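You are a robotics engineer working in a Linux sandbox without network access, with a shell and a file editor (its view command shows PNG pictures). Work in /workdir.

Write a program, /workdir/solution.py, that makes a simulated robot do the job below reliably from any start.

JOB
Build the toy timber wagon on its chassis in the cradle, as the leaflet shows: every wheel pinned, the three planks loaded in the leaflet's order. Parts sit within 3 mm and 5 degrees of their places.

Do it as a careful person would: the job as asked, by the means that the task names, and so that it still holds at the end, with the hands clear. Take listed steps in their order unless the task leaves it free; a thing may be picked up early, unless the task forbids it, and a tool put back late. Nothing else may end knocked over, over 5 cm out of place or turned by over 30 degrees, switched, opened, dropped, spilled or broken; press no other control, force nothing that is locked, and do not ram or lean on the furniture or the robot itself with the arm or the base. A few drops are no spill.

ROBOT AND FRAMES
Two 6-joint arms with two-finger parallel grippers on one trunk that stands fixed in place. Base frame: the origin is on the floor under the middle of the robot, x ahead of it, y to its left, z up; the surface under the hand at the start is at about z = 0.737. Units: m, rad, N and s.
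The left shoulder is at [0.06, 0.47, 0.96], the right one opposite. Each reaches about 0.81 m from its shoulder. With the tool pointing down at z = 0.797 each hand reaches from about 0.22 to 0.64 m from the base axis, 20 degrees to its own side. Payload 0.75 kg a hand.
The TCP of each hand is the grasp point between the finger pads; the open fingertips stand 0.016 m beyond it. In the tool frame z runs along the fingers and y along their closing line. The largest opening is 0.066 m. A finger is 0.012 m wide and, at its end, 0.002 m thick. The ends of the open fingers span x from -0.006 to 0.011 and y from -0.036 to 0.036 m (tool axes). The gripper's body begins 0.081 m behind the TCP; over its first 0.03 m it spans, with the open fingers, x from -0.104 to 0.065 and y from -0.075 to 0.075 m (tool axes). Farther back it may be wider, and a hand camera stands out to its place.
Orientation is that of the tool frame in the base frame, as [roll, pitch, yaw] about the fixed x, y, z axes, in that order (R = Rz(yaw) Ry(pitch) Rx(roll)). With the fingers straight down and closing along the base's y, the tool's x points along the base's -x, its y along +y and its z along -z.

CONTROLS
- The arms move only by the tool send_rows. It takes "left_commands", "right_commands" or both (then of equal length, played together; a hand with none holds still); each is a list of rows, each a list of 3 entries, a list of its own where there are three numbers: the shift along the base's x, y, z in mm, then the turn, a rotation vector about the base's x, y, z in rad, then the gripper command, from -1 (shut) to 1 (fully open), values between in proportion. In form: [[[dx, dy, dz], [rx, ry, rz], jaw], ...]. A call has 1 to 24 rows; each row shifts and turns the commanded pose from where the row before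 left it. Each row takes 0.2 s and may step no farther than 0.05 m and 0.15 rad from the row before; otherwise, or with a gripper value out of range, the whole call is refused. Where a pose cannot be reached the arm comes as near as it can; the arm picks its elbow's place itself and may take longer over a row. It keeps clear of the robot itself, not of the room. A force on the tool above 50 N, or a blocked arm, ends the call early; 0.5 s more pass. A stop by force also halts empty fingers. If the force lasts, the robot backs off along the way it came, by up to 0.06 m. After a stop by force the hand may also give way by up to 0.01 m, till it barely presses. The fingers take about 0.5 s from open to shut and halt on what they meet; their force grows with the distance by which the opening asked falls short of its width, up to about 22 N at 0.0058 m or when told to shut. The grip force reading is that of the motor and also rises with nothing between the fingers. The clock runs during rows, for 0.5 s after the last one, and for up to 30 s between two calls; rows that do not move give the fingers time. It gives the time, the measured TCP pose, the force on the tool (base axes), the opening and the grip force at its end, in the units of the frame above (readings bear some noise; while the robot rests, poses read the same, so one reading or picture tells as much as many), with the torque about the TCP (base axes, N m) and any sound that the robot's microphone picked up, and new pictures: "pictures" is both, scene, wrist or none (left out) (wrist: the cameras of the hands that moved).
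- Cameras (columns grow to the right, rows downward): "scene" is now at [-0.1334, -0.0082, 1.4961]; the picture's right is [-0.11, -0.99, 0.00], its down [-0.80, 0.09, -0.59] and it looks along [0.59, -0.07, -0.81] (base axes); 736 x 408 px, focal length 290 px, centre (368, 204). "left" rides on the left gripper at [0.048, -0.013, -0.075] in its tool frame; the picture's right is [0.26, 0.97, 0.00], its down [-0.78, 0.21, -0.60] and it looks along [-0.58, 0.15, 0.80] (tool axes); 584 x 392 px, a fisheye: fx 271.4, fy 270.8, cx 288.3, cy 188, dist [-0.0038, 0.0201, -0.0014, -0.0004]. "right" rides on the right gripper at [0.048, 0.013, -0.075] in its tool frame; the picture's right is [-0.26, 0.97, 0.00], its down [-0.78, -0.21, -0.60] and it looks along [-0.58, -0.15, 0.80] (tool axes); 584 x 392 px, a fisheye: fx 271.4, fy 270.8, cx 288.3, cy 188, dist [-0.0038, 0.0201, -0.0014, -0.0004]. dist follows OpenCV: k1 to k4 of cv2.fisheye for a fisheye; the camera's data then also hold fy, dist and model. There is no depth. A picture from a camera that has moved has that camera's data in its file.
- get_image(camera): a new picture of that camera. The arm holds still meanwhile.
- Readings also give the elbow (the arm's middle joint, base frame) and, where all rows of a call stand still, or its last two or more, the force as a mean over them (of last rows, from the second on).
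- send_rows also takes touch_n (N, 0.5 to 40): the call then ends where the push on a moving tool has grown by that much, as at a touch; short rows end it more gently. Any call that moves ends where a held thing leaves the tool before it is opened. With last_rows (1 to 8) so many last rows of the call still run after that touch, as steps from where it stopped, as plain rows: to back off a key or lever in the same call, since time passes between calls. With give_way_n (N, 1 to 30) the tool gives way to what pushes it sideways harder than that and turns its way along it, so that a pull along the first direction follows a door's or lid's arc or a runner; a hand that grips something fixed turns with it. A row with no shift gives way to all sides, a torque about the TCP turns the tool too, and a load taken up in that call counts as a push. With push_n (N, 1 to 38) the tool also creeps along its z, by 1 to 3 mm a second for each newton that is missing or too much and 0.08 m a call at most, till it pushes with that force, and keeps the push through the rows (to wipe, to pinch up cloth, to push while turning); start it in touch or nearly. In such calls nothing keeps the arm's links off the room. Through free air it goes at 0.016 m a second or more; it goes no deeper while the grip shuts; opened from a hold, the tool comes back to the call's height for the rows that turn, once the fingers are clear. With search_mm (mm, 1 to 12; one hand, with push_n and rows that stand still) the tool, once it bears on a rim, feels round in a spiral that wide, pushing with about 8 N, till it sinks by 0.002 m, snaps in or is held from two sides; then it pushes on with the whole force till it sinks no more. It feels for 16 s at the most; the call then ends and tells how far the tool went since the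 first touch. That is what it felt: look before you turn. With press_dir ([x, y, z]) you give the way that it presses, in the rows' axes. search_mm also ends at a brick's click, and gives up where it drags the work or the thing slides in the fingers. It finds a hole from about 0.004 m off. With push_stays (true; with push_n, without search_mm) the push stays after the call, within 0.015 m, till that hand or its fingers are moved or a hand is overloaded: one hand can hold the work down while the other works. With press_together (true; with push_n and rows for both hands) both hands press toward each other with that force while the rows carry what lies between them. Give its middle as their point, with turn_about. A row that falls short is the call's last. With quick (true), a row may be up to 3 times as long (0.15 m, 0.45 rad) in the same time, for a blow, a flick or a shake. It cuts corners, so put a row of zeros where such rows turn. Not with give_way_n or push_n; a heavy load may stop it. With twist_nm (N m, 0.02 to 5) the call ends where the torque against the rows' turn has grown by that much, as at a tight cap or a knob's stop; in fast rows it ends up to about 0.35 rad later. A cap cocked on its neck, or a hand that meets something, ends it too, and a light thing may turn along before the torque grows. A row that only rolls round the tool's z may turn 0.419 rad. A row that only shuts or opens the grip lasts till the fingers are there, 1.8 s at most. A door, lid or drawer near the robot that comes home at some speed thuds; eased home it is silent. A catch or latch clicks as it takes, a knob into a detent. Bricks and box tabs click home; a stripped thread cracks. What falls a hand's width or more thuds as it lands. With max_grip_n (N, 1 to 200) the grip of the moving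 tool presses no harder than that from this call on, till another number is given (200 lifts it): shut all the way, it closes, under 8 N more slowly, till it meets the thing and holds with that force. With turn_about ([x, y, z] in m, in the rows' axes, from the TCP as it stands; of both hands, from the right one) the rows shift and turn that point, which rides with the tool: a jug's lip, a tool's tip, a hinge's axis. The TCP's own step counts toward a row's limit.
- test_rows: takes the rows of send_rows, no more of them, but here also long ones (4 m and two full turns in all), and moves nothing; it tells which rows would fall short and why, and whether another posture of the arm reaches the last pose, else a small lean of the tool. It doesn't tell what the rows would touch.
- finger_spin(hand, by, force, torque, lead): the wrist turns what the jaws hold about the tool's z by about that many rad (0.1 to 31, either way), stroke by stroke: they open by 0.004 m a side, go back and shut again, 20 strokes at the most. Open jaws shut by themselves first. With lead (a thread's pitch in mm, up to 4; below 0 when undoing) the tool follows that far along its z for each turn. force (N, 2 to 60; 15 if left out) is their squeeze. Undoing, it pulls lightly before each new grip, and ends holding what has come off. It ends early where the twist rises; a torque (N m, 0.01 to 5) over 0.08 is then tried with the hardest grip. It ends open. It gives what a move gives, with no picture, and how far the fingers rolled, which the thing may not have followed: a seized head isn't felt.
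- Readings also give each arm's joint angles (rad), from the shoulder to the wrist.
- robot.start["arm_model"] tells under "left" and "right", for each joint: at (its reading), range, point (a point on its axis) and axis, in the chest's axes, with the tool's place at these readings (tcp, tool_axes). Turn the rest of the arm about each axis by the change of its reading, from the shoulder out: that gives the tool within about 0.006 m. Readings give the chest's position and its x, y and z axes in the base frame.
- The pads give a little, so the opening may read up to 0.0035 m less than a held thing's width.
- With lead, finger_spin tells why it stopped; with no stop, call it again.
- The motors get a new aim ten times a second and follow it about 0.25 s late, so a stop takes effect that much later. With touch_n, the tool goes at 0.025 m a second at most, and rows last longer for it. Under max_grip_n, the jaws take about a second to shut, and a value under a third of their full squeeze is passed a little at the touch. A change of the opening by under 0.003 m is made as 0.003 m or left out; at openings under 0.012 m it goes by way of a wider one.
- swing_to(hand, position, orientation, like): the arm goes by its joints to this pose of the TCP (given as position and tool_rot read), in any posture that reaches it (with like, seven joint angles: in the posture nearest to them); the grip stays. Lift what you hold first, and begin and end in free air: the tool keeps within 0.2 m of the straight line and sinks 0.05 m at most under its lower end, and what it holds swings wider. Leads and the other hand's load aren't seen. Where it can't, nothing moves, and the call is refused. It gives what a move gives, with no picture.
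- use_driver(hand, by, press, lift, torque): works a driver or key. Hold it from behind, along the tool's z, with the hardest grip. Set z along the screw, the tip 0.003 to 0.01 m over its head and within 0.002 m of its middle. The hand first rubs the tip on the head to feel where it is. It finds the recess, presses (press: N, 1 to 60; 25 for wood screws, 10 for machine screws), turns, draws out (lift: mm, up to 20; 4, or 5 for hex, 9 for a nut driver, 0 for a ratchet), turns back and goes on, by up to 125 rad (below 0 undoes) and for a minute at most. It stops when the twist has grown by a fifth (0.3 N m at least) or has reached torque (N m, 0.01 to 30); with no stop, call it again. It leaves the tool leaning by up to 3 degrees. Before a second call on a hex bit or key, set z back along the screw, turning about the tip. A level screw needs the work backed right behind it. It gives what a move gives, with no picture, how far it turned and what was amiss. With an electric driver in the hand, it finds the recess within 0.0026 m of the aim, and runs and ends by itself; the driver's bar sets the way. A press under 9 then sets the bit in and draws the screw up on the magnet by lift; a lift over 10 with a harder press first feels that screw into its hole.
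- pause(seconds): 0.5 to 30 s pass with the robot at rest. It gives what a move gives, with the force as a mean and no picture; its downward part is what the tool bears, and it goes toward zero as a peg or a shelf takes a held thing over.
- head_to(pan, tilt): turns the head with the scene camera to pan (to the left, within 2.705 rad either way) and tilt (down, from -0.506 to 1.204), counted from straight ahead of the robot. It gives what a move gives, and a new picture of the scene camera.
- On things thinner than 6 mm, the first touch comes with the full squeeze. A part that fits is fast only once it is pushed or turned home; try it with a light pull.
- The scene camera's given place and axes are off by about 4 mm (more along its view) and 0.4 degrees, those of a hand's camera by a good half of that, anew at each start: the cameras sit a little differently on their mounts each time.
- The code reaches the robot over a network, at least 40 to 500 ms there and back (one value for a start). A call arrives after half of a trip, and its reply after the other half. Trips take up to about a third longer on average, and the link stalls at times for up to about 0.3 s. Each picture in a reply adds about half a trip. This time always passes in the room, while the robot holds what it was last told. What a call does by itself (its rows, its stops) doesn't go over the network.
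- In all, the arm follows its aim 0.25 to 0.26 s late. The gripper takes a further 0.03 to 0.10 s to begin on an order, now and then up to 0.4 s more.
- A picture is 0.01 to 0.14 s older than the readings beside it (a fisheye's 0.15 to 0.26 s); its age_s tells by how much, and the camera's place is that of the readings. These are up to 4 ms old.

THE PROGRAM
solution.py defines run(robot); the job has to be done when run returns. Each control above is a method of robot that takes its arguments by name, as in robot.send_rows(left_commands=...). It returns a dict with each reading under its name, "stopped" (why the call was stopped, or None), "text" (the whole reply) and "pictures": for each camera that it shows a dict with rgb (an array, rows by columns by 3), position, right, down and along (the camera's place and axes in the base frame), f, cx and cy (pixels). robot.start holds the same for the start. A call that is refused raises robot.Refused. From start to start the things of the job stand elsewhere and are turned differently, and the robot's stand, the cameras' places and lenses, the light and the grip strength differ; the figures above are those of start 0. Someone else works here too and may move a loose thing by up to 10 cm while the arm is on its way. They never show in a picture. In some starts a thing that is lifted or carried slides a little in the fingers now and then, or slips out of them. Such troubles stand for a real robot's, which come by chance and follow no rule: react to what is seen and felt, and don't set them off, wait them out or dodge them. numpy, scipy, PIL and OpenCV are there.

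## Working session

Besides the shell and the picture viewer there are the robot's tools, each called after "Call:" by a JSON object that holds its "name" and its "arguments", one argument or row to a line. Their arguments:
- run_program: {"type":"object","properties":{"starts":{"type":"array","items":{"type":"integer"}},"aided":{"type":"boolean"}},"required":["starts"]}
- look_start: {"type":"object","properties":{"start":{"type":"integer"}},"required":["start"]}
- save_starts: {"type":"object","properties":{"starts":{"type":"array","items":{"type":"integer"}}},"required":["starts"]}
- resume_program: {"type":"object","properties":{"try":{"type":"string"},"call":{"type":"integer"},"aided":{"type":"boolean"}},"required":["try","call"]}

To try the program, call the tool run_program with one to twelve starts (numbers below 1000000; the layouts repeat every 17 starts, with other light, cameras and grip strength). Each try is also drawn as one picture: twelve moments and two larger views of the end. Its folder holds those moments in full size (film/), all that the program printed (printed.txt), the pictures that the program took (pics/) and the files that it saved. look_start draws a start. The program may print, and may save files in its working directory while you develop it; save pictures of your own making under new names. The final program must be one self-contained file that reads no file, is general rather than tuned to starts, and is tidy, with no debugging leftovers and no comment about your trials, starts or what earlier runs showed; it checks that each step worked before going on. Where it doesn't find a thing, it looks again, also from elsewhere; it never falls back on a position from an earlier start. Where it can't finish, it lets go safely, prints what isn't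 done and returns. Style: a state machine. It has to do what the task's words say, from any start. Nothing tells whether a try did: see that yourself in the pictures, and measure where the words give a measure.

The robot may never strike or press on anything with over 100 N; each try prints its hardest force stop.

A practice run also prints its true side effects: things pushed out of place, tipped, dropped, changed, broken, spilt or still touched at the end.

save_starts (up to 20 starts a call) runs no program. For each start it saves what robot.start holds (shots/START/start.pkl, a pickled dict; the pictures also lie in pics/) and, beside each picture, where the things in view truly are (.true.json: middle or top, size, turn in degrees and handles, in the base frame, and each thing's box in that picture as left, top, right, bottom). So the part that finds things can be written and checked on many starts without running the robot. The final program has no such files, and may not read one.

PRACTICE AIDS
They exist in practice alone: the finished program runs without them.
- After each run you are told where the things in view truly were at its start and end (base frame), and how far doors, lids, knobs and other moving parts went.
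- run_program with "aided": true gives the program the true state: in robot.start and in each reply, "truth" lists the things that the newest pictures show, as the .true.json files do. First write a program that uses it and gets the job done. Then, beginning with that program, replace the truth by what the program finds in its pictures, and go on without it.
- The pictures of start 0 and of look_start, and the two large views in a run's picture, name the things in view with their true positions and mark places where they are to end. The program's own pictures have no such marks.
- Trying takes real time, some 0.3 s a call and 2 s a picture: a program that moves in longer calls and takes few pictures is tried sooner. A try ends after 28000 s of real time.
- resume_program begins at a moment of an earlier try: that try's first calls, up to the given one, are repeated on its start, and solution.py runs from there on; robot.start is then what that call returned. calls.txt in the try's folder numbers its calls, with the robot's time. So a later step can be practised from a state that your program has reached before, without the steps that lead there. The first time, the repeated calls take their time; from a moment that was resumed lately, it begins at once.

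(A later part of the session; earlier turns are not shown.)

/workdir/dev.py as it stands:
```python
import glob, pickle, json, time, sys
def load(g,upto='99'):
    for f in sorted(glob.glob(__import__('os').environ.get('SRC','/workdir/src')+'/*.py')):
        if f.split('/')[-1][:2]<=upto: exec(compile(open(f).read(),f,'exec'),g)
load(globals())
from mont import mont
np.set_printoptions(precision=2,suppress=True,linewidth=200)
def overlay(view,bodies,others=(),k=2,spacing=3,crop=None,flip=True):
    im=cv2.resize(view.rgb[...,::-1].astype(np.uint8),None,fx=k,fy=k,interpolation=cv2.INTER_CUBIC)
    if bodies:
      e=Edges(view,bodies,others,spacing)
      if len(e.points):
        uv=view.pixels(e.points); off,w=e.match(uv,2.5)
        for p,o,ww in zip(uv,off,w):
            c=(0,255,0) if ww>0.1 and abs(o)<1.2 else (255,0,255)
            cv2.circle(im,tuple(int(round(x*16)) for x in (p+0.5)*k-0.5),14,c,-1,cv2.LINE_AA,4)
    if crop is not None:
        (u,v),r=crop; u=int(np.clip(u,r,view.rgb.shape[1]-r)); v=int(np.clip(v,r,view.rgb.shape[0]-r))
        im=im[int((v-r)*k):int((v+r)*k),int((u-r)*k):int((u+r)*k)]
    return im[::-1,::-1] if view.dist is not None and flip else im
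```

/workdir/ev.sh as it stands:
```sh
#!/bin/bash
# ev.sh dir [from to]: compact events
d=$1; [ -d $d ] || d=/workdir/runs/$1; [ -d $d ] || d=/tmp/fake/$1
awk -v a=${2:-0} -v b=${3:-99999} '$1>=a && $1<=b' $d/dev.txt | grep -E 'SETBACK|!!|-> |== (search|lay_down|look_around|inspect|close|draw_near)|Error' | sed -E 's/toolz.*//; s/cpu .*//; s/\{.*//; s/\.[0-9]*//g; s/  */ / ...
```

Call:
{"name": "run_program", "arguments": {
  "starts": [170,171,172,173,174,175,176,177,178,179],
  "aided": true
}}

```text
start 170: the program ran to its end; ended at 1396 s after 642 calls; force stops 0; side effects: none; picture: runs/033_start170/film.png
truly, at the start (base frame, m): small wheel middle [0.488, 0.114, 0.776], turned -143.0 degrees; linchpin middle [0.501, -0.325, 0.769], turned 81.0 degrees; small wheel middle [0.446, -0.269, 0.776], turned -143.0 degrees; linchpin middle [0.393, -0.13, 0.754], turned 161.0 degrees; large wheel middle [0.582, 0.103, 0.784], turned -6.0 degrees; large wheel middle [0.539, -0.279, 0.784], turned -6.0 degrees; linchpin middle [0.641, -0.293, 0.754], turned 96.0 degrees; wagon bolster middle [0.428, -0.036, 0.758], turned 102.0 degrees; wagon bolster middle [0.433, 0.056, 0.758], turned -21.0 degrees; wagon stake middle [0.417, -0.393, 0.787], turned -96.0 degrees; wagon stake middle [0.459, -0.398, 0.787], turned -96.0 degrees; wagon stake middle [0.501, -0.403, 0.787], turned -96.0 degrees; wagon stake middle [0.543, -0.408, 0.787], turned -96.0 degrees; dark toy plank middle [0.544, 0.188, 0.762], turned -96.0 degrees; pale toy plank middle [0.552, 0.261, 0.762], turned -96.0 degrees; reddish toy plank middle [0.688, 0.153, 0.762], turned -6.0 degrees
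truly, at the end (base frame, m): small wheel middle [0.532, -0.033, 0.778], turned -6.0 degrees; linchpin middle [0.518, -0.158, 0.783], turned 151.0 degrees; small wheel middle [0.52, -0.139, 0.778], turned -6.0 degrees; large wheel middle [0.659, -0.047, 0.785], turned -6.0 degrees; large wheel middle [0.647, -0.152, 0.785], turned -6.0 degrees; wagon bolster middle [0.653, -0.099, 0.819], turned 84.0 degrees; wagon bolster middle [0.526, -0.086, 0.819], turned 83.0 degrees; wagon stake middle [0.522, -0.113, 0.845], turned -169.0 degrees; wagon stake middle [0.53, -0.059, 0.845], turned -131.0 degrees; wagon stake middle [0.65, -0.126, 0.845], turned -18.0 degrees; wagon stake middle [0.656, -0.073, 0.845], turned -175.0 degrees; dark toy plank middle [0.59, -0.093, 0.834], turned 84.0 degrees; pale toy plank middle [0.589, -0.092, 0.846], turned 84.0 degrees; reddish toy plank middle [0.589, -0.092, 0.857], turned 84.0 degrees
Setback: the linchpin is not where it was
true 17 worst [('front right stake', 1.2), ('rear left wheel', 1.0)] tilt 4
The wagon is built.
seated 17 calls 642 clock 1396 cpu 194

start 171: the program ran to its end; ended at 1517 s after 690 calls; force stops 0; side effects: none; picture: runs/033_start171/film.png
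truly, at the start (base frame, m): small wheel middle [0.485, 0.211, 0.789], turned -11.0 degrees; linchpin middle [0.449, -0.436, 0.754], turned 48.0 degrees; small wheel middle [0.41, -0.177, 0.789], turned -11.0 degrees; linchpin middle [0.466, -0.221, 0.766], turned 67.0 degrees; large wheel middle [0.58, 0.193, 0.797], turned -11.0 degrees; linchpin middle [0.405, -0.341, 0.766], turned 74.0 degrees; large wheel middle [0.505, -0.195, 0.797], turned -11.0 degrees; linchpin middle [0.351, -0.319, 0.766], turned 27.0 degrees; wagon bolster middle [0.415, 0.063, 0.77], turned -120.0 degrees; wagon bolster middle [0.593, -0.159, 0.77], turned 63.0 degrees; wagon stake middle [0.371, -0.302, 0.8], turned -101.0 degrees; wagon stake middle [0.414, -0.31, 0.8], turned -101.0 degrees; wagon stake middle [0.456, -0.318, 0.8], turned -101.0 degrees; wagon stake middle [0.499, -0.326, 0.8], turned -101.0 degrees; dark toy plank middle [0.548, 0.282, 0.774], turned -101.0 degrees; pale toy plank middle [0.562, 0.356, 0.774], turned -101.0 degrees
truly, at the end (base frame, m): small wheel middle [0.514, 0.061, 0.791], turned -11.0 degrees; small wheel middle [0.492, -0.047, 0.791], turned 169.0 degrees; linchpin middle [0.617, -0.093, 0.804], turned -20.0 degrees; large wheel middle [0.642, 0.034, 0.798], turned -11.0 degrees; large wheel middle [0.621, -0.072, 0.798], turned -11.0 degrees; linchpin middle [0.489, -0.067, 0.796], turned 150.0 degrees; wagon bolster middle [0.631, -0.019, 0.834], turned -101.0 degrees; wagon bolster middle [0.503, 0.007, 0.834], turned 77.0 degrees; wagon stake middle [0.497, -0.019, 0.86], turned -41.0 degrees; wagon stake middle [0.626, -0.046, 0.86], turned -140.0 degrees; wagon stake middle [0.637, 0.008, 0.86], turned -157.0 degrees;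 dark toy plank middle [0.566, -0.006, 0.849], turned 79.0 degrees; pale toy plank middle [0.567, -0.006, 0.86], turned 78.0 degrees; reddish toy plank middle [0.568, -0.006, 0.872], turned 78.0 degrees; plywood panel middle [0.359, -0.862, 0.821], turned -99.0 degrees
Setback: stopped in row 7 (right hand): the held thing left the tool; the commanded pose is now the measured one
true 17 worst [('front right stake', 1.5), ('pale plank', 1.4)] tilt 4
The wagon is built.
seated 17 calls 690 clock 1517 cpu 214

start 172: the program ran to its end; ended at 1652 s after 752 calls; force stops 0; side effects: none; picture: runs/033_start172/film.png
truly, at the start (base frame, m): small wheel middle [0.295, 0.328, 0.776], turned 15.0 degrees; linchpin middle [0.274, 0.128, 0.753], turned -127.0 degrees; small wheel middle [0.395, -0.049, 0.776], turned 15.0 degrees; linchpin middle [0.39, -0.198, 0.753], turned 174.0 degrees; large wheel middle [0.387, 0.353, 0.783], turned 15.0 degrees; linchpin middle [0.482, 0.059, 0.753], turned -18.0 degrees; large wheel middle [0.487, -0.025, 0.783], turned 15.0 degrees; linchpin middle [0.485, -0.209, 0.753], turned 27.0 degrees; wagon bolster middle [0.279, 0.254, 0.757], turned -149.0 degrees; wagon bolster middle [0.401, 0.283, 0.757], turned 11.0 degrees; wagon stake middle [0.414, -0.178, 0.787], turned -75.0 degrees; wagon stake middle [0.456, -0.167, 0.787], turned -75.0 degrees; wagon stake middle [0.497, -0.156, 0.787], turned -75.0 degrees; wagon stake middle [0.539, -0.145, 0.787], turned -75.0 degrees; dark toy plank middle [0.321, 0.419, 0.761], turned -75.0 degrees; pale toy plank middle [0.301, 0.491, 0.761], turned -75.0 degrees
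truly, at the end (base frame, m): small wheel middle [0.39, 0.208, 0.777], turned 15.0 degrees; small wheel middle [0.417, 0.103, 0.777], turned 14.0 degrees; linchpin middle [0.386, 0.228, 0.783], turned -8.0 degrees; large wheel middle [0.516, 0.239, 0.785], turned 14.0 degrees; large wheel middle [0.543, 0.135, 0.785], turned 14.0 degrees; wagon bolster middle [0.404, 0.156, 0.819], turned 103.0 degrees; wagon bolster middle [0.529, 0.188, 0.819], turned -77.0 degrees; wagon stake middle [0.409, 0.13, 0.845], turned 7.0 degrees; wagon stake middle [0.398, 0.183, 0.845], turned -110.0 degrees; wagon stake middle [0.535, 0.161, 0.845], turned 21.0 degrees; wagon stake middle [0.523, 0.214, 0.845], turned 26.0 degrees; dark toy plank middle [0.465, 0.173, 0.835], turned 104.0 degrees; pale toy plank middle [0.466, 0.171, 0.846], turned 104.0 degrees; reddish toy plank middle [0.465, 0.171, 0.858], turned -76.0 degrees; plywood panel middle [0.647, -0.691, 0.807], turned -73.0 degrees; wagon chassis middle [0.453, 0.168, 0.794], turned -76.0 degrees
Setback: stopped in row 7 (left hand): the held thing left the tool; the commanded pose is now the measured one
Setback: stopped in row 7 (left hand): the held thing left the tool; the commanded pose is now the measured one
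Setback: stopped in row 7 (left hand): the held thing left the tool; the commanded pose is now the measured one
Setback: stopped in row 5 (left hand): the held thing left the tool; the commanded pose is now the measured one
Setback: stopped in row 3 (left hand): the held thing left the tool; the commanded pose is now the measured one
true 17 worst [('dark plank', 2.2), ('front left stake', 1.4)] tilt 4
The wagon is built.
seated 17 calls 752 clock 1652 cpu 223

start 173: the program ran to its end; ended at 1750 s after 662 calls; force stops 0; side effects: none; picture: runs/033_start173/film.png
truly, at the start (base frame, m): small wheel middle [0.451, 0.187, 0.788], turned 1.0 degrees; linchpin middle [0.501, -0.177, 0.764], turned 37.0 degrees; small wheel middle [0.459, -0.221, 0.788], turned 1.0 degrees; large wheel middle [0.551, 0.189, 0.796], turned -49.0 degrees; linchpin middle [0.657, -0.319, 0.764], turned -106.0 degrees; large wheel middle [0.559, -0.22, 0.796], turned -49.0 degrees; linchpin middle [0.616, -0.393, 0.764], turned -89.0 degrees; wagon bolster middle [0.37, 0.179, 0.768], turned 93.0 degrees; wagon bolster middle [0.384, -0.253, 0.768], turned 99.0 degrees; wagon stake middle [0.447, -0.356, 0.799], turned -89.0 degrees; wagon stake middle [0.492, -0.356, 0.799], turned -89.0 degrees; wagon stake middle [0.536, -0.355, 0.799], turned -89.0 degrees; wagon stake middle [0.581, -0.354, 0.799], turned -89.0 degrees; dark toy plank middle [0.5, 0.273, 0.772], turned -89.0 degrees; pale toy plank middle [0.498, 0.351, 0.772], turned -89.0 degrees; reddish toy plank middle [0.657, 0.256, 0.772], turned 1.0 degrees
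truly, at the end (base frame, m): small wheel middle [0.518, 0.039, 0.789], turned 1.0 degrees; linchpin middle [0.655, -0.093, 0.803], turned -174.0 degrees; small wheel middle [0.519, -0.073, 0.789], turned 1.0 degrees; large wheel middle [0.654, 0.041, 0.797], turned 1.0 degrees; linchpin middle [0.52, -0.094, 0.795], turned 134.0 degrees; large wheel middle [0.655, -0.071, 0.797], turned 1.0 degrees; wagon bolster middle [0.654, -0.015, 0.834], turned -91.0 degrees; wagon bolster middle [0.519, -0.017, 0.834], turned -91.0 degrees; wagon stake middle [0.522, -0.17, 0.79], turned -42.0 degrees; wagon stake middle [0.519, 0.012, 0.861], turned -113.0 degrees; wagon stake middle [0.654, -0.043, 0.861], turned -148.0 degrees; wagon stake middle [0.654, 0.013, 0.861], turned 19.0 degrees; dark toy plank middle [0.502, 0.272, 0.772], turned -89.0 degrees; pale toy plank middle [0.501, 0.35, 0.772], turned -89.0 degrees; reddish toy plank middle [0.659, 0.254, 0.772], turned 1.0 degrees; ash egg cup middle [0.47, 0.833, 0.767], turned -89.0 degrees
Setback: stopped in row 5 (right hand): the held thing left the tool; the commanded pose is now the measured one
Not done: front right stake, dark plank, pale plank, reddish plank
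seated 13 calls 662 clock 1750 cpu 244

start 174: the program ran to its end; ended at 1426 s after 628 calls; force stops 0; side effects: none; picture: runs/033_start174/film.png
truly, at the start (base frame, m): small wheel middle [0.406, 0.127, 0.773], turned -14.0 degrees; linchpin middle [0.26, -0.458, 0.749], turned -171.0 degrees; small wheel middle [0.31, -0.266, 0.773], turned -14.0 degrees; linchpin middle [0.435, -0.361, 0.749], turned 150.0 degrees; large wheel middle [0.502, 0.104, 0.781], turned -14.0 degrees; linchpin middle [0.478, -0.269, 0.749], turned -170.0 degrees; large wheel middle [0.406, -0.29, 0.781], turned -14.0 degrees; linchpin middle [0.261, -0.424, 0.749], turned -130.0 degrees; wagon bolster middle [0.334, -0.002, 0.753], turned -104.0 degrees; wagon bolster middle [0.293, -0.033, 0.753], turned 84.0 degrees; wagon stake middle [0.264, -0.392, 0.784], turned -104.0 degrees; wagon stake middle [0.307, -0.403, 0.784], turned -104.0 degrees; wagon stake middle [0.35, -0.414, 0.784], turned -104.0 degrees; wagon stake middle [0.393, -0.424, 0.784], turned -104.0 degrees; dark toy plank middle [0.474, 0.197, 0.757], turned -104.0 degrees; pale toy plank middle [0.493, 0.272, 0.757], turned -104.0 degrees
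truly, at the end (base frame, m): small wheel middle [0.429, -0.028, 0.774], turned -14.0 degrees; small wheel middle [0.402, -0.137, 0.774], turned -14.0 degrees; linchpin middle [0.398, -0.157, 0.78], turned -109.0 degrees; large wheel middle [0.56, -0.059, 0.782], turned -14.0 degrees; linchpin middle [0.529, -0.189, 0.788], turned -116.0 degrees; large wheel middle [0.533, -0.168, 0.782], turned -14.0 degrees; wagon bolster middle [0.416, -0.082, 0.818], turned -105.0 degrees; wagon bolster middle [0.546, -0.114, 0.818], turned 77.0 degrees; wagon stake middle [0.408, -0.109, 0.845], turned 173.0 degrees; wagon stake middle [0.423, -0.055, 0.845], turned -162.0 degrees; wagon stake middle [0.54, -0.141, 0.845], turned -152.0 degrees; wagon stake middle [0.552, -0.086, 0.845], turned 178.0 degrees; dark toy plank middle [0.481, -0.097, 0.834], turned 77.0 degrees; pale toy plank middle [0.481, -0.097, 0.846], turned 76.0 degrees; reddish toy plank middle [0.48, -0.098, 0.858], turned 77.0 degrees
true 16 worst [('front right stake', 1.4), ('front right wheel', 1.3)] tilt 4
The wagon is built.
seated 17 calls 628 clock 1426 cpu 191

start 175: the program ran to its end; ended at 1436 s after 666 calls; force stops 0; side effects: none; picture: runs/033_start175/film.png
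truly, at the start (base frame, m): small wheel middle [0.429, 0.262, 0.786], turned 0.0 degrees; linchpin middle [0.424, -0.308, 0.763], turned -48.0 degrees; small wheel middle [0.428, -0.134, 0.786], turned 0.0 degrees; linchpin middle [0.372, -0.317, 0.763], turned 124.0 degrees; large wheel middle [0.526, 0.262, 0.794], turned 0.0 degrees; linchpin middle [0.336, 0.013, 0.764], turned -132.0 degrees; large wheel middle [0.525, -0.134, 0.794], turned 0.0 degrees; linchpin middle [0.594, -0.113, 0.763], turned -160.0 degrees; wagon bolster middle [0.5, 0.206, 0.767], turned 161.0 degrees; wagon bolster middle [0.362, -0.236, 0.767], turned 56.0 degrees; wagon stake middle [0.413, -0.264, 0.797], turned -90.0 degrees; wagon stake middle [0.457, -0.264, 0.797], turned -90.0 degrees; wagon stake middle [0.5, -0.264, 0.797], turned -90.0 degrees; wagon stake middle [0.544, -0.264, 0.797], turned -90.0 degrees; dark toy plank middle [0.478, 0.344, 0.771], turned -90.0 degrees; pale toy plank middle [0.478, 0.419, 0.771], turned -90.0 degrees
truly, at the end (base frame, m): small wheel middle [0.488, 0.119, 0.787], turned -180.0 degrees; linchpin middle [0.489, -0.011, 0.793], turned -169.0 degrees; small wheel middle [0.488, 0.01, 0.787], turned 0.0 degrees; large wheel middle [0.619, 0.119, 0.795], turned 0.0 degrees; linchpin middle [0.62, -0.011, 0.801], turned -56.0 degrees; large wheel middle [0.619, 0.01, 0.795], turned 0.0 degrees; linchpin middle [0.488, 0.139, 0.793], turned 52.0 degrees; wagon bolster middle [0.619, 0.065, 0.83], turned 89.0 degrees; wagon bolster middle [0.488, 0.064, 0.83], turned -89.0 degrees; wagon stake middle [0.488, 0.036, 0.856], turned -2.0 degrees; wagon stake middle [0.487, 0.091, 0.856], turned -3.0 degrees; wagon stake middle [0.618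, 0.037, 0.856], turned 65.0 degrees; wagon stake middle [0.62, 0.092, 0.856], turned -148.0 degrees; dark toy plank middle [0.553, 0.065, 0.846], turned 90.0 degrees; pale toy plank middle [0.553, 0.065, 0.857], turned 90.0 degrees; reddish toy plank middle [0.553, 0.064, 0.869], turned 90.0 degrees
true 17 worst [('rear right wheel', 1.2), ('rear right stake', 1.2)] tilt 4
The wagon is built.
seated 17 calls 666 clock 1436 cpu 196

start 176: the program ran to its end; ended at 1566 s after 673 calls; force stops 0; side effects: none; picture: runs/033_start176/film.png
truly, at the start (base frame, m): small wheel middle [0.373, 0.23, 0.781], turned 6.0 degrees; linchpin middle [0.618, -0.09, 0.758], turned 150.0 degrees; small wheel middle [0.413, -0.163, 0.781], turned 6.0 degrees; linchpin middle [0.321, -0.047, 0.758], turned 50.0 degrees; large wheel middle [0.469, 0.24, 0.789], turned 6.0 degrees; linchpin middle [0.41, -0.323, 0.758], turned -62.0 degrees; large wheel middle [0.509, -0.154, 0.789], turned 6.0 degrees; linchpin middle [0.444, -0.09, 0.758], turned -59.0 degrees; wagon bolster middle [0.412, 0.168, 0.762], turned 36.0 degrees; wagon bolster middle [0.383, -0.076, 0.762], turned 6.0 degrees; wagon stake middle [0.412, -0.294, 0.792], turned -84.0 degrees; wagon stake middle [0.455, -0.29, 0.792], turned -84.0 degrees; wagon stake middle [0.498, -0.286, 0.792], turned -84.0 degrees; wagon stake middle [0.541, -0.281, 0.792], turned -84.0 degrees; dark toy plank middle [0.413, 0.316, 0.766], turned -84.0 degrees; pale toy plank middle [0.405, 0.391, 0.766], turned -84.0 degrees
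truly, at the end (base frame, m): small wheel middle [0.446, 0.092, 0.783], turned 6.0 degrees; small wheel middle [0.457, -0.016, 0.783], turned 6.0 degrees; linchpin middle [0.46, -0.036, 0.788], turned 147.0 degrees; large wheel middle [0.576, 0.106, 0.79], turned 6.0 degrees; linchpin middle [0.444, 0.113, 0.788], turned 63.0 degrees; large wheel middle [0.588, -0.002, 0.79], turned 6.0 degrees; linchpin middle [0.59, -0.023, 0.796], turned 145.0 degrees; wagon bolster middle [0.582, 0.052, 0.825], turned -85.0 degrees; wagon bolster middle [0.452, 0.038, 0.825], turned 95.0 degrees; wagon stake middle [0.454, 0.011, 0.851], turned -118.0 degrees; wagon stake middle [0.45, 0.065, 0.851], turned -119.0 degrees; wagon stake middle [0.585, 0.025, 0.851], turned 73.0 degrees; wagon stake middle [0.58, 0.079, 0.851], turned -142.0 degrees; dark toy plank middle [0.517, 0.045, 0.841], turned 96.0 degrees; pale toy plank middle [0.517, 0.045, 0.852], turned 96.0 degrees; reddish toy plank middle [0.517, 0.045, 0.864], turned -84.0 degrees
true 17 worst [('front left stake', 1.3), ('rear left stake', 1.1)] tilt 4
The wagon is built.
seated 17 calls 673 clock 1566 cpu 204

start 177: the program ran to its end; ended at 1636 s after 707 calls; force stops 0; side effects: none; picture: runs/033_start177/film.png
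truly, at the start (base frame, m): small wheel middle [0.419, 0.284, 0.788], turned 5.0 degrees; small wheel middle [0.454, -0.114, 0.788], turned 5.0 degrees; linchpin middle [0.425, -0.265, 0.764], turned -92.0 degrees; large wheel middle [0.516, 0.292, 0.795], turned 5.0 degrees; linchpin middle [0.689, -0.112, 0.764], turned -34.0 degrees; large wheel middle [0.551, -0.105, 0.795], turned 5.0 degrees; linchpin middle [0.411, -0.321, 0.764], turned -55.0 degrees; wagon bolster middle [0.384, 0.21, 0.768], turned -99.0 degrees; wagon bolster middle [0.394, -0.115, 0.768], turned -90.0 degrees; wagon stake middle [0.451, -0.246, 0.798], turned -85.0 degrees; wagon stake middle [0.494, -0.242, 0.798], turned -85.0 degrees; wagon stake middle [0.538, -0.238, 0.798], turned -85.0 degrees; wagon stake middle [0.582, -0.235, 0.798], turned -85.0 degrees; dark toy plank middle [0.46, 0.371, 0.772], turned -85.0 degrees; pale toy plank middle [0.454, 0.446, 0.772], turned -85.0 degrees; reddish toy plank middle [0.614, 0.364, 0.772], turned 5.0 degrees
truly, at the end (base frame, m): small wheel middle [0.498, 0.033, 0.789], turned 4.0 degrees; linchpin middle [0.5, 0.013, 0.795], turned 152.0 degrees; small wheel middle [0.489, 0.143, 0.789], turned -176.0 degrees; linchpin middle [0.487, 0.164, 0.795], turned -29.0 degrees; large wheel middle [0.621, 0.153, 0.797], turned 4.0 degrees; linchpin middle [0.631, 0.022, 0.802], turned -147.0 degrees; large wheel middle [0.63, 0.044, 0.797], turned 4.0 degrees; wagon bolster middle [0.625, 0.098, 0.832], turned 95.0 degrees; wagon bolster middle [0.493, 0.089, 0.832], turned 93.0 degrees; wagon stake middle [0.495, 0.061, 0.858], turned -5.0 degrees; wagon stake middle [0.492, 0.116, 0.858], turned -105.0 degrees; wagon stake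 middle [0.627, 0.071, 0.858], turned -150.0 degrees; wagon stake middle [0.623, 0.126, 0.858], turned -152.0 degrees; dark toy plank middle [0.56, 0.094, 0.848], turned 95.0 degrees; pale toy plank middle [0.558, 0.094, 0.859], turned 95.0 degrees; reddish toy plank middle [0.558, 0.093, 0.871], turned 95.0 degrees
Setback: stopped in row 7 (right hand): the held thing left the tool; the commanded pose is now the measured one
Setback: stopped in row 4 (left hand): the held thing left the tool; the commanded pose is now the measured one
Setback: stopped in row 7 (left hand): the held thing left the tool; the commanded pose is now the measured one
true 17 worst [('front left stake', 1.4), ('dark plank', 1.3)] tilt 4
The wagon is built.
seated 17 calls 707 clock 1636 cpu 211

start 178: the program ran to its end; ended at 1479 s after 692 calls; force stops 0; side effects: none; picture: runs/033_start178/film.png
truly, at the start (base frame, m): small wheel middle [0.494, 0.145, 0.78], turned -10.0 degrees; linchpin middle [0.342, -0.331, 0.758], turned 85.0 degrees; small wheel middle [0.428, -0.23, 0.78], turned -10.0 degrees; linchpin middle [0.463, -0.203, 0.758], turned 98.0 degrees; large wheel middle [0.586, 0.128, 0.788], turned -10.0 degrees; linchpin middle [0.379, -0.314, 0.758], turned -91.0 degrees; large wheel middle [0.519, -0.247, 0.788], turned -10.0 degrees; linchpin middle [0.371, -0.061, 0.759], turned 150.0 degrees; wagon bolster middle [0.362, -0.245, 0.762], turned 76.0 degrees; wagon bolster middle [0.495, -0.168, 0.762], turned 2.0 degrees; wagon stake middle [0.392, -0.352, 0.791], turned -100.0 degrees; wagon stake middle [0.433, -0.359, 0.791], turned -100.0 degrees; wagon stake middle [0.474, -0.366, 0.791], turned -100.0 degrees; wagon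 stake middle [0.516, -0.373, 0.791], turned -100.0 degrees; dark toy plank middle [0.554, 0.214, 0.766], turned -100.0 degrees; pale toy plank middle [0.566, 0.286, 0.766], turned -100.0 degrees
truly, at the end (base frame, m): small wheel middle [0.527, -0.002, 0.781], turned -10.0 degrees; small wheel middle [0.51, -0.106, 0.781], turned -10.0 degrees; linchpin middle [0.507, -0.125, 0.787], turned -173.0 degrees; large wheel middle [0.652, -0.023, 0.789], turned -10.0 degrees; large wheel middle [0.634, -0.126, 0.789], turned -10.0 degrees; linchpin middle [0.631, -0.146, 0.794], turned -123.0 degrees; wagon bolster middle [0.519, -0.054, 0.823], turned -100.0 degrees; wagon bolster middle [0.643, -0.075, 0.823], turned 79.0 degrees; wagon stake middle [0.638, -0.101, 0.848], turned -17.0 degrees; wagon stake middle [0.648, -0.049, 0.848], turned -157.0 degrees; dark toy plank middle [0.581, -0.064, 0.838], turned 80.0 degrees; pale toy plank middle [0.579, -0.063, 0.849], turned 80.0 degrees; reddish toy plank middle [0.579, -0.064, 0.86], turned 80.0 degrees
Setback: the stake does not show in the fingers
Setback: the stake does not show in the fingers
true 17 worst [('front right wheel', 1.5), ('front right linchpin', 1.3)] tilt 4
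The wagon is built.
seated 17 calls 692 clock 1479 cpu 206

start 179: the program ran to its end; ended at 1741 s after 679 calls; force stops 0; side effects: none; picture: runs/033_start179/film.png
truly, at the start (base frame, m): small wheel middle [0.363, 0.237, 0.779], turned 15.0 degrees; linchpin middle [0.397, -0.029, 0.755], turned -168.0 degrees; small wheel middle [0.463, -0.146, 0.779], turned 15.0 degrees; linchpin middle [0.666, -0.139, 0.755], turned -178.0 degrees; large wheel middle [0.456, 0.261, 0.787], turned -120.0 degrees; linchpin middle [0.369, -0.106, 0.755], turned 12.0 degrees; large wheel middle [0.557, -0.121, 0.787], turned -120.0 degrees; linchpin middle [0.664, -0.069, 0.755], turned 45.0 degrees; wagon bolster middle [0.334, 0.152, 0.76], turned 134.0 degrees; wagon bolster middle [0.469, -0.078, 0.76], turned 169.0 degrees; wagon stake middle [0.482, -0.276, 0.79], turned -75.0 degrees; wagon stake middle [0.524, -0.265, 0.79], turned -75.0 degrees; wagon stake middle [0.566, -0.254, 0.79], turned -75.0 degrees; wagon stake middle [0.608, -0.243, 0.79], turned -75.0 degrees; dark toy plank middle [0.389, 0.328, 0.764], turned -75.0 degrees; pale toy plank middle [0.37, 0.401, 0.764], turned -75.0 degrees
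truly, at the end (base frame, m): small wheel middle [0.456, 0.111, 0.78], turned -165.0 degrees; small wheel middle [0.484, 0.006, 0.78], turned 15.0 degrees; large wheel middle [0.583, 0.145, 0.788], turned 15.0 degrees; large wheel middle [0.611, 0.04, 0.788], turned 15.0 degrees; linchpin middle [0.451, 0.132, 0.786], turned -94.0 degrees; wagon bolster middle [0.597, 0.092, 0.823], turned -76.0 degrees; wagon bolster middle [0.47, 0.058, 0.823], turned -75.0 degrees; dark toy plank middle [0.533, 0.075, 0.838], turned 105.0 degrees; pale toy plank middle [0.532, 0.076, 0.85], turned 105.0 degrees; reddish toy plank middle [0.533, 0.075, 0.861], turned -75.0 degrees
Setback: stopped in row 5 (right hand): the held thing left the tool; the commanded pose is now the measured one
Setback: stopped in row 6 (right hand): the held thing left the tool; the commanded pose is now the measured one
true 17 worst [('reddish plank', 1.6), ('front left wheel', 1.1)] tilt 4
The wagon is built.
seated 17 calls 679 clock 1741 cpu 209
```

```bash
cd /workdir; cp -r runs/033_* data/logs/; ./ev.sh 033_start173 480 | head -30; awk '$1>=540' runs/033_start173/dev.txt | grep -E 'ident|look_at|== ' | cut -c1-140 | head -120
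```

```text
520 == search clock 1328 
572 == search clock 1486 
637 == close clock 1677 
541    look_at [ -17.3 -207.4   17.4] 0.94/605
543    look_at [ -17.3 -207.4   17.4] 0.95/660
545    look_at [  60. -325.    0.] 0.94/281
547    look_at [-130. -325.   -0.] 0.94/586
551    look_at [ 60. 195.   0.] 0.89/758
551    ident stake 1 0.42 [303.2 272.1  19.3] tilt 10 true-seen [-208.9 -239.4   86.2] tilt 0
553    look_at [-130.  195.    0.] 0.89/949
556    look_at [  60. -455.    0.] 1.00/125
558    look_at [-130. -455.   -0.] 0.99/108
561    look_at [ 60. 325.   0.] 0.93/688
561    ident stake 1 0.46 [324.5 271.6  -7.1] tilt 90 true-seen [-365.4 -239.8  112.5] tilt 0
563    look_at [324.5 271.6  -7.1] 0.00/0 0.00/0 0.00/0 0.00/0 0.00/0
565    look_at [324.5 271.6  -7.1] 0.00/0 0.00/0 0.00/0 0.00/0 0.00/0
565    ident stake 2 0.50 [307.7 267.5  16.9] tilt 20 true-seen [-348.6 -235.8   88.5] tilt 0
568    look_at [-130.  325.    0.] 0.93/664
570    look_at [ 60. 455.   0.] 0.95/439
572    look_at [-130.  455.    0.] 0.93/345
572 == choose clock 1486 cpu 209 board [-108.7   36.5   -0. ]
572 == search clock 1486 cpu 209 board [-108.7   36.5   -0. ]
575    look_at [ -31.9 -113.3    0. ] 0.88/875
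575    ident stake 1 0.70 [ -35.3 -149.6   31.6] tilt 172 true-seen [-5.6  0.4  2.9] tilt 0
577    look_at [ -35.3 -149.6   31.6] 0.87/685
579    look_at [ -35.3 -149.6   31.6] 0.84/762
579    ident stake 2 0.51 [ -37.1 -152.7   31.6] tilt 0 true-seen [-3.8  3.5  2.9] tilt 0
581    look_at [ 60. -65.   0.] 0.87/811
581    ident stake 1 0.41 [ -46.7 -160.1    5. ] tilt 90 true-seen [ 6.3 10.9 29.4] tilt 0
583    look_at [-130.  -65.   -0.] 0.86/1039
585    look_at [  60. -195.    0.] 0.92/657
585    ident stake 1 0.55 [ -38.3 -143.6   32.1] tilt 17 true-seen [-2.2 -5.6  2.4] tilt 0
587    look_at [-130. -195.   -0.] 0.89/936
591    look_at [60. 65.  0.] 0.90/1040
591    ident stake 1 0.41 [ 140.7 -168.3    5.1] tilt 90 true-seen [-48.2 144.  100.4] tilt 0
593    look_at [-130.   65.    0.] 0.92/1172
593    ident stake 1 0.59 [  33.7 -219.1   17.5] tilt 103 true-seen [-74.2  69.8  17. ] tilt 0
597    look_at [  33.7 -219.1   17.5] 0.93/481
599    look_at [  33.7 -219.1   17.5] 0.92/408
601    look_at [  60. -325.    0.] 0.93/536
601    ident stake 1 0.58 [-37.6 -91.3  31.9] tilt 0 true-seen [ -2.9 -57.9   2.6] tilt 0
603    look_at [-37.6 -91.3  31.9] 0.86/860
605    look_at [-37.6 -91.3  31.9] 0.87/912
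605    ident stake 2 0.45 [-18.3 -63.4  24.7] tilt 131 true-seen [-21.6 -85.8   9.8] tilt 0
608    look_at [-130. -325.   -0.] 0.94/518
608    ident stake 1 0.44 [  5.  -86.6   5. ] tilt 89 true-seen [-45.1 -62.6  29.5] tilt 0
611    look_at [ 60. 195.   0.] 0.91/637
611    ident stake 1 0.41 [301.1 269.5  20.6] tilt 170 true-seen [-206.8 -236.8   84.9] tilt 0
613    look_at [-130.  195.    0.] 0.91/1036
617    look_at [  60. -455.    0.] 0.91/361
617    ident stake 1 0.46 [-34.4 -99.2  31.8] tilt 2 true-seen [ -5.7 -50.    2.7] tilt 0
619    look_at [-130. -455.   -0.] 0.98/197
622    look_at [ 60. 325.   0.] 0.92/445
622    ident stake 1 0.63 [295.5 268.7  19.9] tilt 0 true-seen [-336.2 -237.    85.6] tilt 0
622    ident stake 1 0.48 [282.6 241.6  -0.3] tilt 95 true-seen [-323.2 -209.9  105.8] tilt 0
624    look_at [295.5 268.7  19.9] 0.00/0 0.00/0 0.00/0 0.00/0 0.00/0
626    look_at [295.5 268.7  19.9] 0.00/0 0.00/0 0.00/0 0.00/0 0.00/0
626    ident stake 2 0.50 [298.8 266.4  20. ] tilt 4 true-seen [-339.4 -234.6   85.5] tilt 0
628    look_at [282.6 241.6  -0.3] 0.00/0 0.00/0 0.00/0 0.00/0 0.00/0
630    look_at [282.6 241.6  -0.3] 0.00/0 0.00/0 0.00/0 0.00/0 0.00/0
630    ident stake 2 0.46 [293.1 241.2  -7. ] tilt 89 true-seen [-333.8 -209.4  112.5] tilt 0
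633    look_at [-130.  325.    0.] 0.93/694
635    look_at [ 60. 455.   0.] 0.92/206
637    look_at [-130.  455.    0.] 0.99/243
637 == choose clock 1677 cpu 241 board [-108.7   36.4   -0. ]
637 == close clock 1677 cpu 241 board [-108.7   36.4   -0. ]
```

View /workdir/runs/033_start173/film.png

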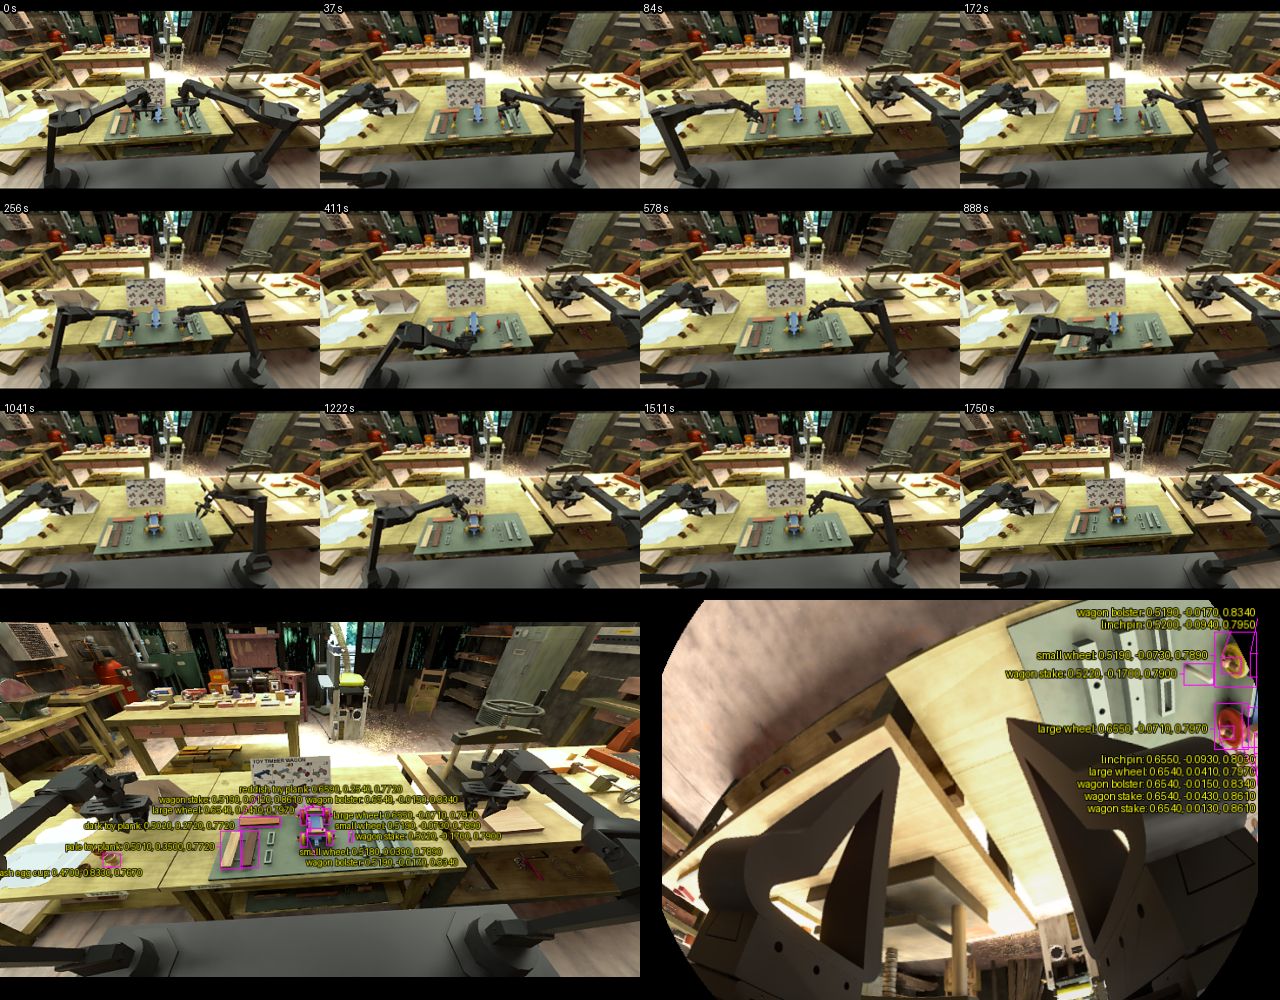

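```bash
cd /workdir; cat mont.py; cat lg.py; awk '$1>=430 && $1<=540' runs/033_start173/dev.txt | grep -E 'ident|SETB|== |watch' | cut -c1-140 | head -60; ls runs/033_start173/pics | sed -n '1,5p'
```

```text
import cv2,sys,numpy as np
def mont(ims,out='v/a.png',cols=2,k=1.6,labels=None):
    o=[]
    for i,a in enumerate(ims):
        a=cv2.resize(np.ascontiguousarray(a),None,fx=k,fy=k,interpolation=cv2.INTER_CUBIC if k>=1 else cv2.INTER_AREA)
        if labels: cv2.putText(a,str(labels[i]),(5,18),0,0.55,(0,255,255),2)
        o.append(a)
    h=max(a.shape[0] for a in o); w=max(a.shape[1] for a in o)
    o=[np.pad(a,((0,h-a.shape[0]),(0,w-a.shape[1]),(0,0))) for a in o]
    while len(o)%cols: o.append(o[0]*0)
    cv2.imwrite(out,np.vstack([np.hstack(o[i:i+cols]) for i in range(0,len(o),cols)]))
if __name__=='__main__':
    cols=int(sys.argv[1]);k=float(sys.argv[2]);fs=sys.argv[3:]
    mont([cv2.imread(f) if 'scene' in f or 'film' in f else cv2.imread(f)[::-1,::-1] for f in fs],cols=cols,k=k,labels=[f.split('/')[-1] for f in fs])
from dev import *
class Log:
    def __init__(s,d):
        s.d=d if '/' in d else 'runs/'+d; s.L=pickle.load(open(s.d+'/log.pkl','rb'))
        for h in ('left','right'):
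            F=sorted(glob.glob(f'{s.d}/pics/*_{h}.png'),key=lambda f:int(f.split('/')[-1].split('_')[0])); own=[l for l in s.L if l['side']==h]
            for l,f in zip(own,F[1:]): l['file']=f
        s.by={l['n']:l for l in s.L}
    def get(s,n):
        l=s.by[n]; p=json.load(open(l['file'][:-3]+'json')); p['rgb']=cv2.imread(l['file'])[...,::-1]; v=View(p); v.pose=l['pose']
        site=Site(l['frame'],l['scale']); site.chassis.pose=l['chassis']; site.first_frame=l.get('first',l['frame'])
        for p,P in zip(site.parts,l['parts']): p.pose=P
        v.riders=[Body("hand", finger_solids(l['gap'], grow=0.3) + palm_solids(l['gap']), inv(l['mount']))]
        held=None
        if l['held'] is not None: held=Part(site.parts[l['held']].kind,v.pose@inv(l['mount'])@l['in_hand'])
        return l,v,site,held
    def show(s,n,k=2,r=None,raw=False,at=None):
        l,v,site,held=s.get(n); c=v.pixels(apply(v.pose@inv(l['mount']),FINGERTIP+5*Z) if at is None else np.array(at,float))
        return overlay(v,[] if raw else site.known()+([held] if held else []),site.room(),k=k,crop=r and (c,r))
if __name__=='__main__':
    # lg.py run cols k radius n...   (n with r suffix = raw)
    g=Log(sys.argv[1]); N=sys.argv[5:]
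    mont([g.show(int(n.rstrip('r')),float(sys.argv[3]),int(sys.argv[4]) or None,n.endswith('r')) for n in N],cols=int(sys.argv[2]),k=1,labels=N)
435    watch 0.97/298 0.76/42 0.93/50 0.93/50 fix [-1.  -0.6 -0.8] inhand [-1.1  0.1  0.  -0.  -1.8 -0. ] gap 8.6 F [ 0.1 -0.1 -2.1]
435 == carry clock 1109 cpu 147 board [-109.7   36.2   -0. ]
439    watch 0.95/889 0.91/42 0.98/45 0.97/44 fix [-0.9  0.1 -1.4] inhand [-1.1  0.1  0.  -0.  -1.8 -0. ] gap 8.6 F [0.6 0.1 0.3]
439 == insert clock 1120 cpu 147 board [-109.7   36.2   -0. ]
442    watch 0.92/867 0.81/30 0.76/28 0.76/28 fix [-0.3 -0.2 -1.1] inhand [-1.1  0.1  0.  -0.  -1.8 -0. ] gap 8.6 F [-1.6 -1.9 -0.3]
442 == press clock 1127 cpu 148 board [-109.7   36.2   -0. ]
444    watch 0.91/852 0.93/29 0.76/25 0.73/22 fix [ 0.7 -0.4 -1. ] inhand [-1.1  0.1  0.  -0.  -1.8 -0. ] gap 8.6 F [-0.  -1.   4.6]
444 == release clock 1130 cpu 149 board [-109.7   36.2   -0. ]
446 == check clock 1136 cpu 149 board [-109.7   36.2   -0. ]
447 == choose clock 1136 cpu 150 board [-109.7   36.2   -0. ]
447 == review clock 1136 cpu 150 board [-109.7   36.2   -0. ]
447 == pick clock 1136 cpu 150 board [-109.7   36.2   -0. ]
457    watch 0.93/231 0.99/55 0.98/55 0.99/55 fix [-1.3 -2.  -1.5] inhand [-0.8 -0.   0.3 -0.  -0.   0. ] gap 8.6 F [-0.3 -0.3 -1.6]
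457 == carry clock 1156 cpu 151 board [-109.7   36.2   -0. ]
459 ## SETBACK stopped in row 5 (right hand): the held thing left the tool; the commanded pose is now the measured one
459 == recover clock 1163 cpu 151 board [-109.7   36.2   -0. ]
461 == choose clock 1167 cpu 151 board [-109.7   36.2   -0. ]
461 == search clock 1167 cpu 151 board [-109.7   36.2   -0. ]
466    ident stake 1 0.70 [ -27.  -155.    32.1] tilt 16 true-seen [-12.9   6.1   2.3] tilt 0
470    ident stake 2 0.41 [ -37.  -152.3   31.3] tilt 178 true-seen [-2.9  3.4  3.2] tilt 0
474    ident stake 1 0.55 [ -37.3 -153.2   32. ] tilt 0 true-seen [-2.6  4.3  2.5] tilt 0
478    ident stake 2 0.48 [ -37.  -152.7   31.7] tilt 0 true-seen [-2.9  3.9  2.8] tilt 0
480    ident stake 1 0.44 [  12.  -127.3   20.2] tilt 126 true-seen [-51.9 -21.6  14.3] tilt 0
486    ident stake 1 0.62 [  -3.9 -201.9   17.5] tilt 90 true-seen [-36.1  53.1  17. ] tilt 0
509    ident stake 1 0.51 [299.2 275.6  20.2] tilt 17 true-seen [-339.9 -243.5   85.3] tilt 0
520 == choose clock 1328 cpu 181 board [-108.4   36.2   -0. ]
520 == search clock 1328 cpu 181 board [-108.4   36.2   -0. ]
532    ident stake 1 0.41 [  45.7 -136.2   16.1] tilt 118 true-seen [-85.8 -12.7  18.4] tilt 0
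538    ident stake 1 0.71 [ -17.3 -207.4   17.4] tilt 84 true-seen [-22.8  58.6  17.1] tilt 0
000_left.json
000_left.png
000_right.json
000_right.png
000_scene.json
```

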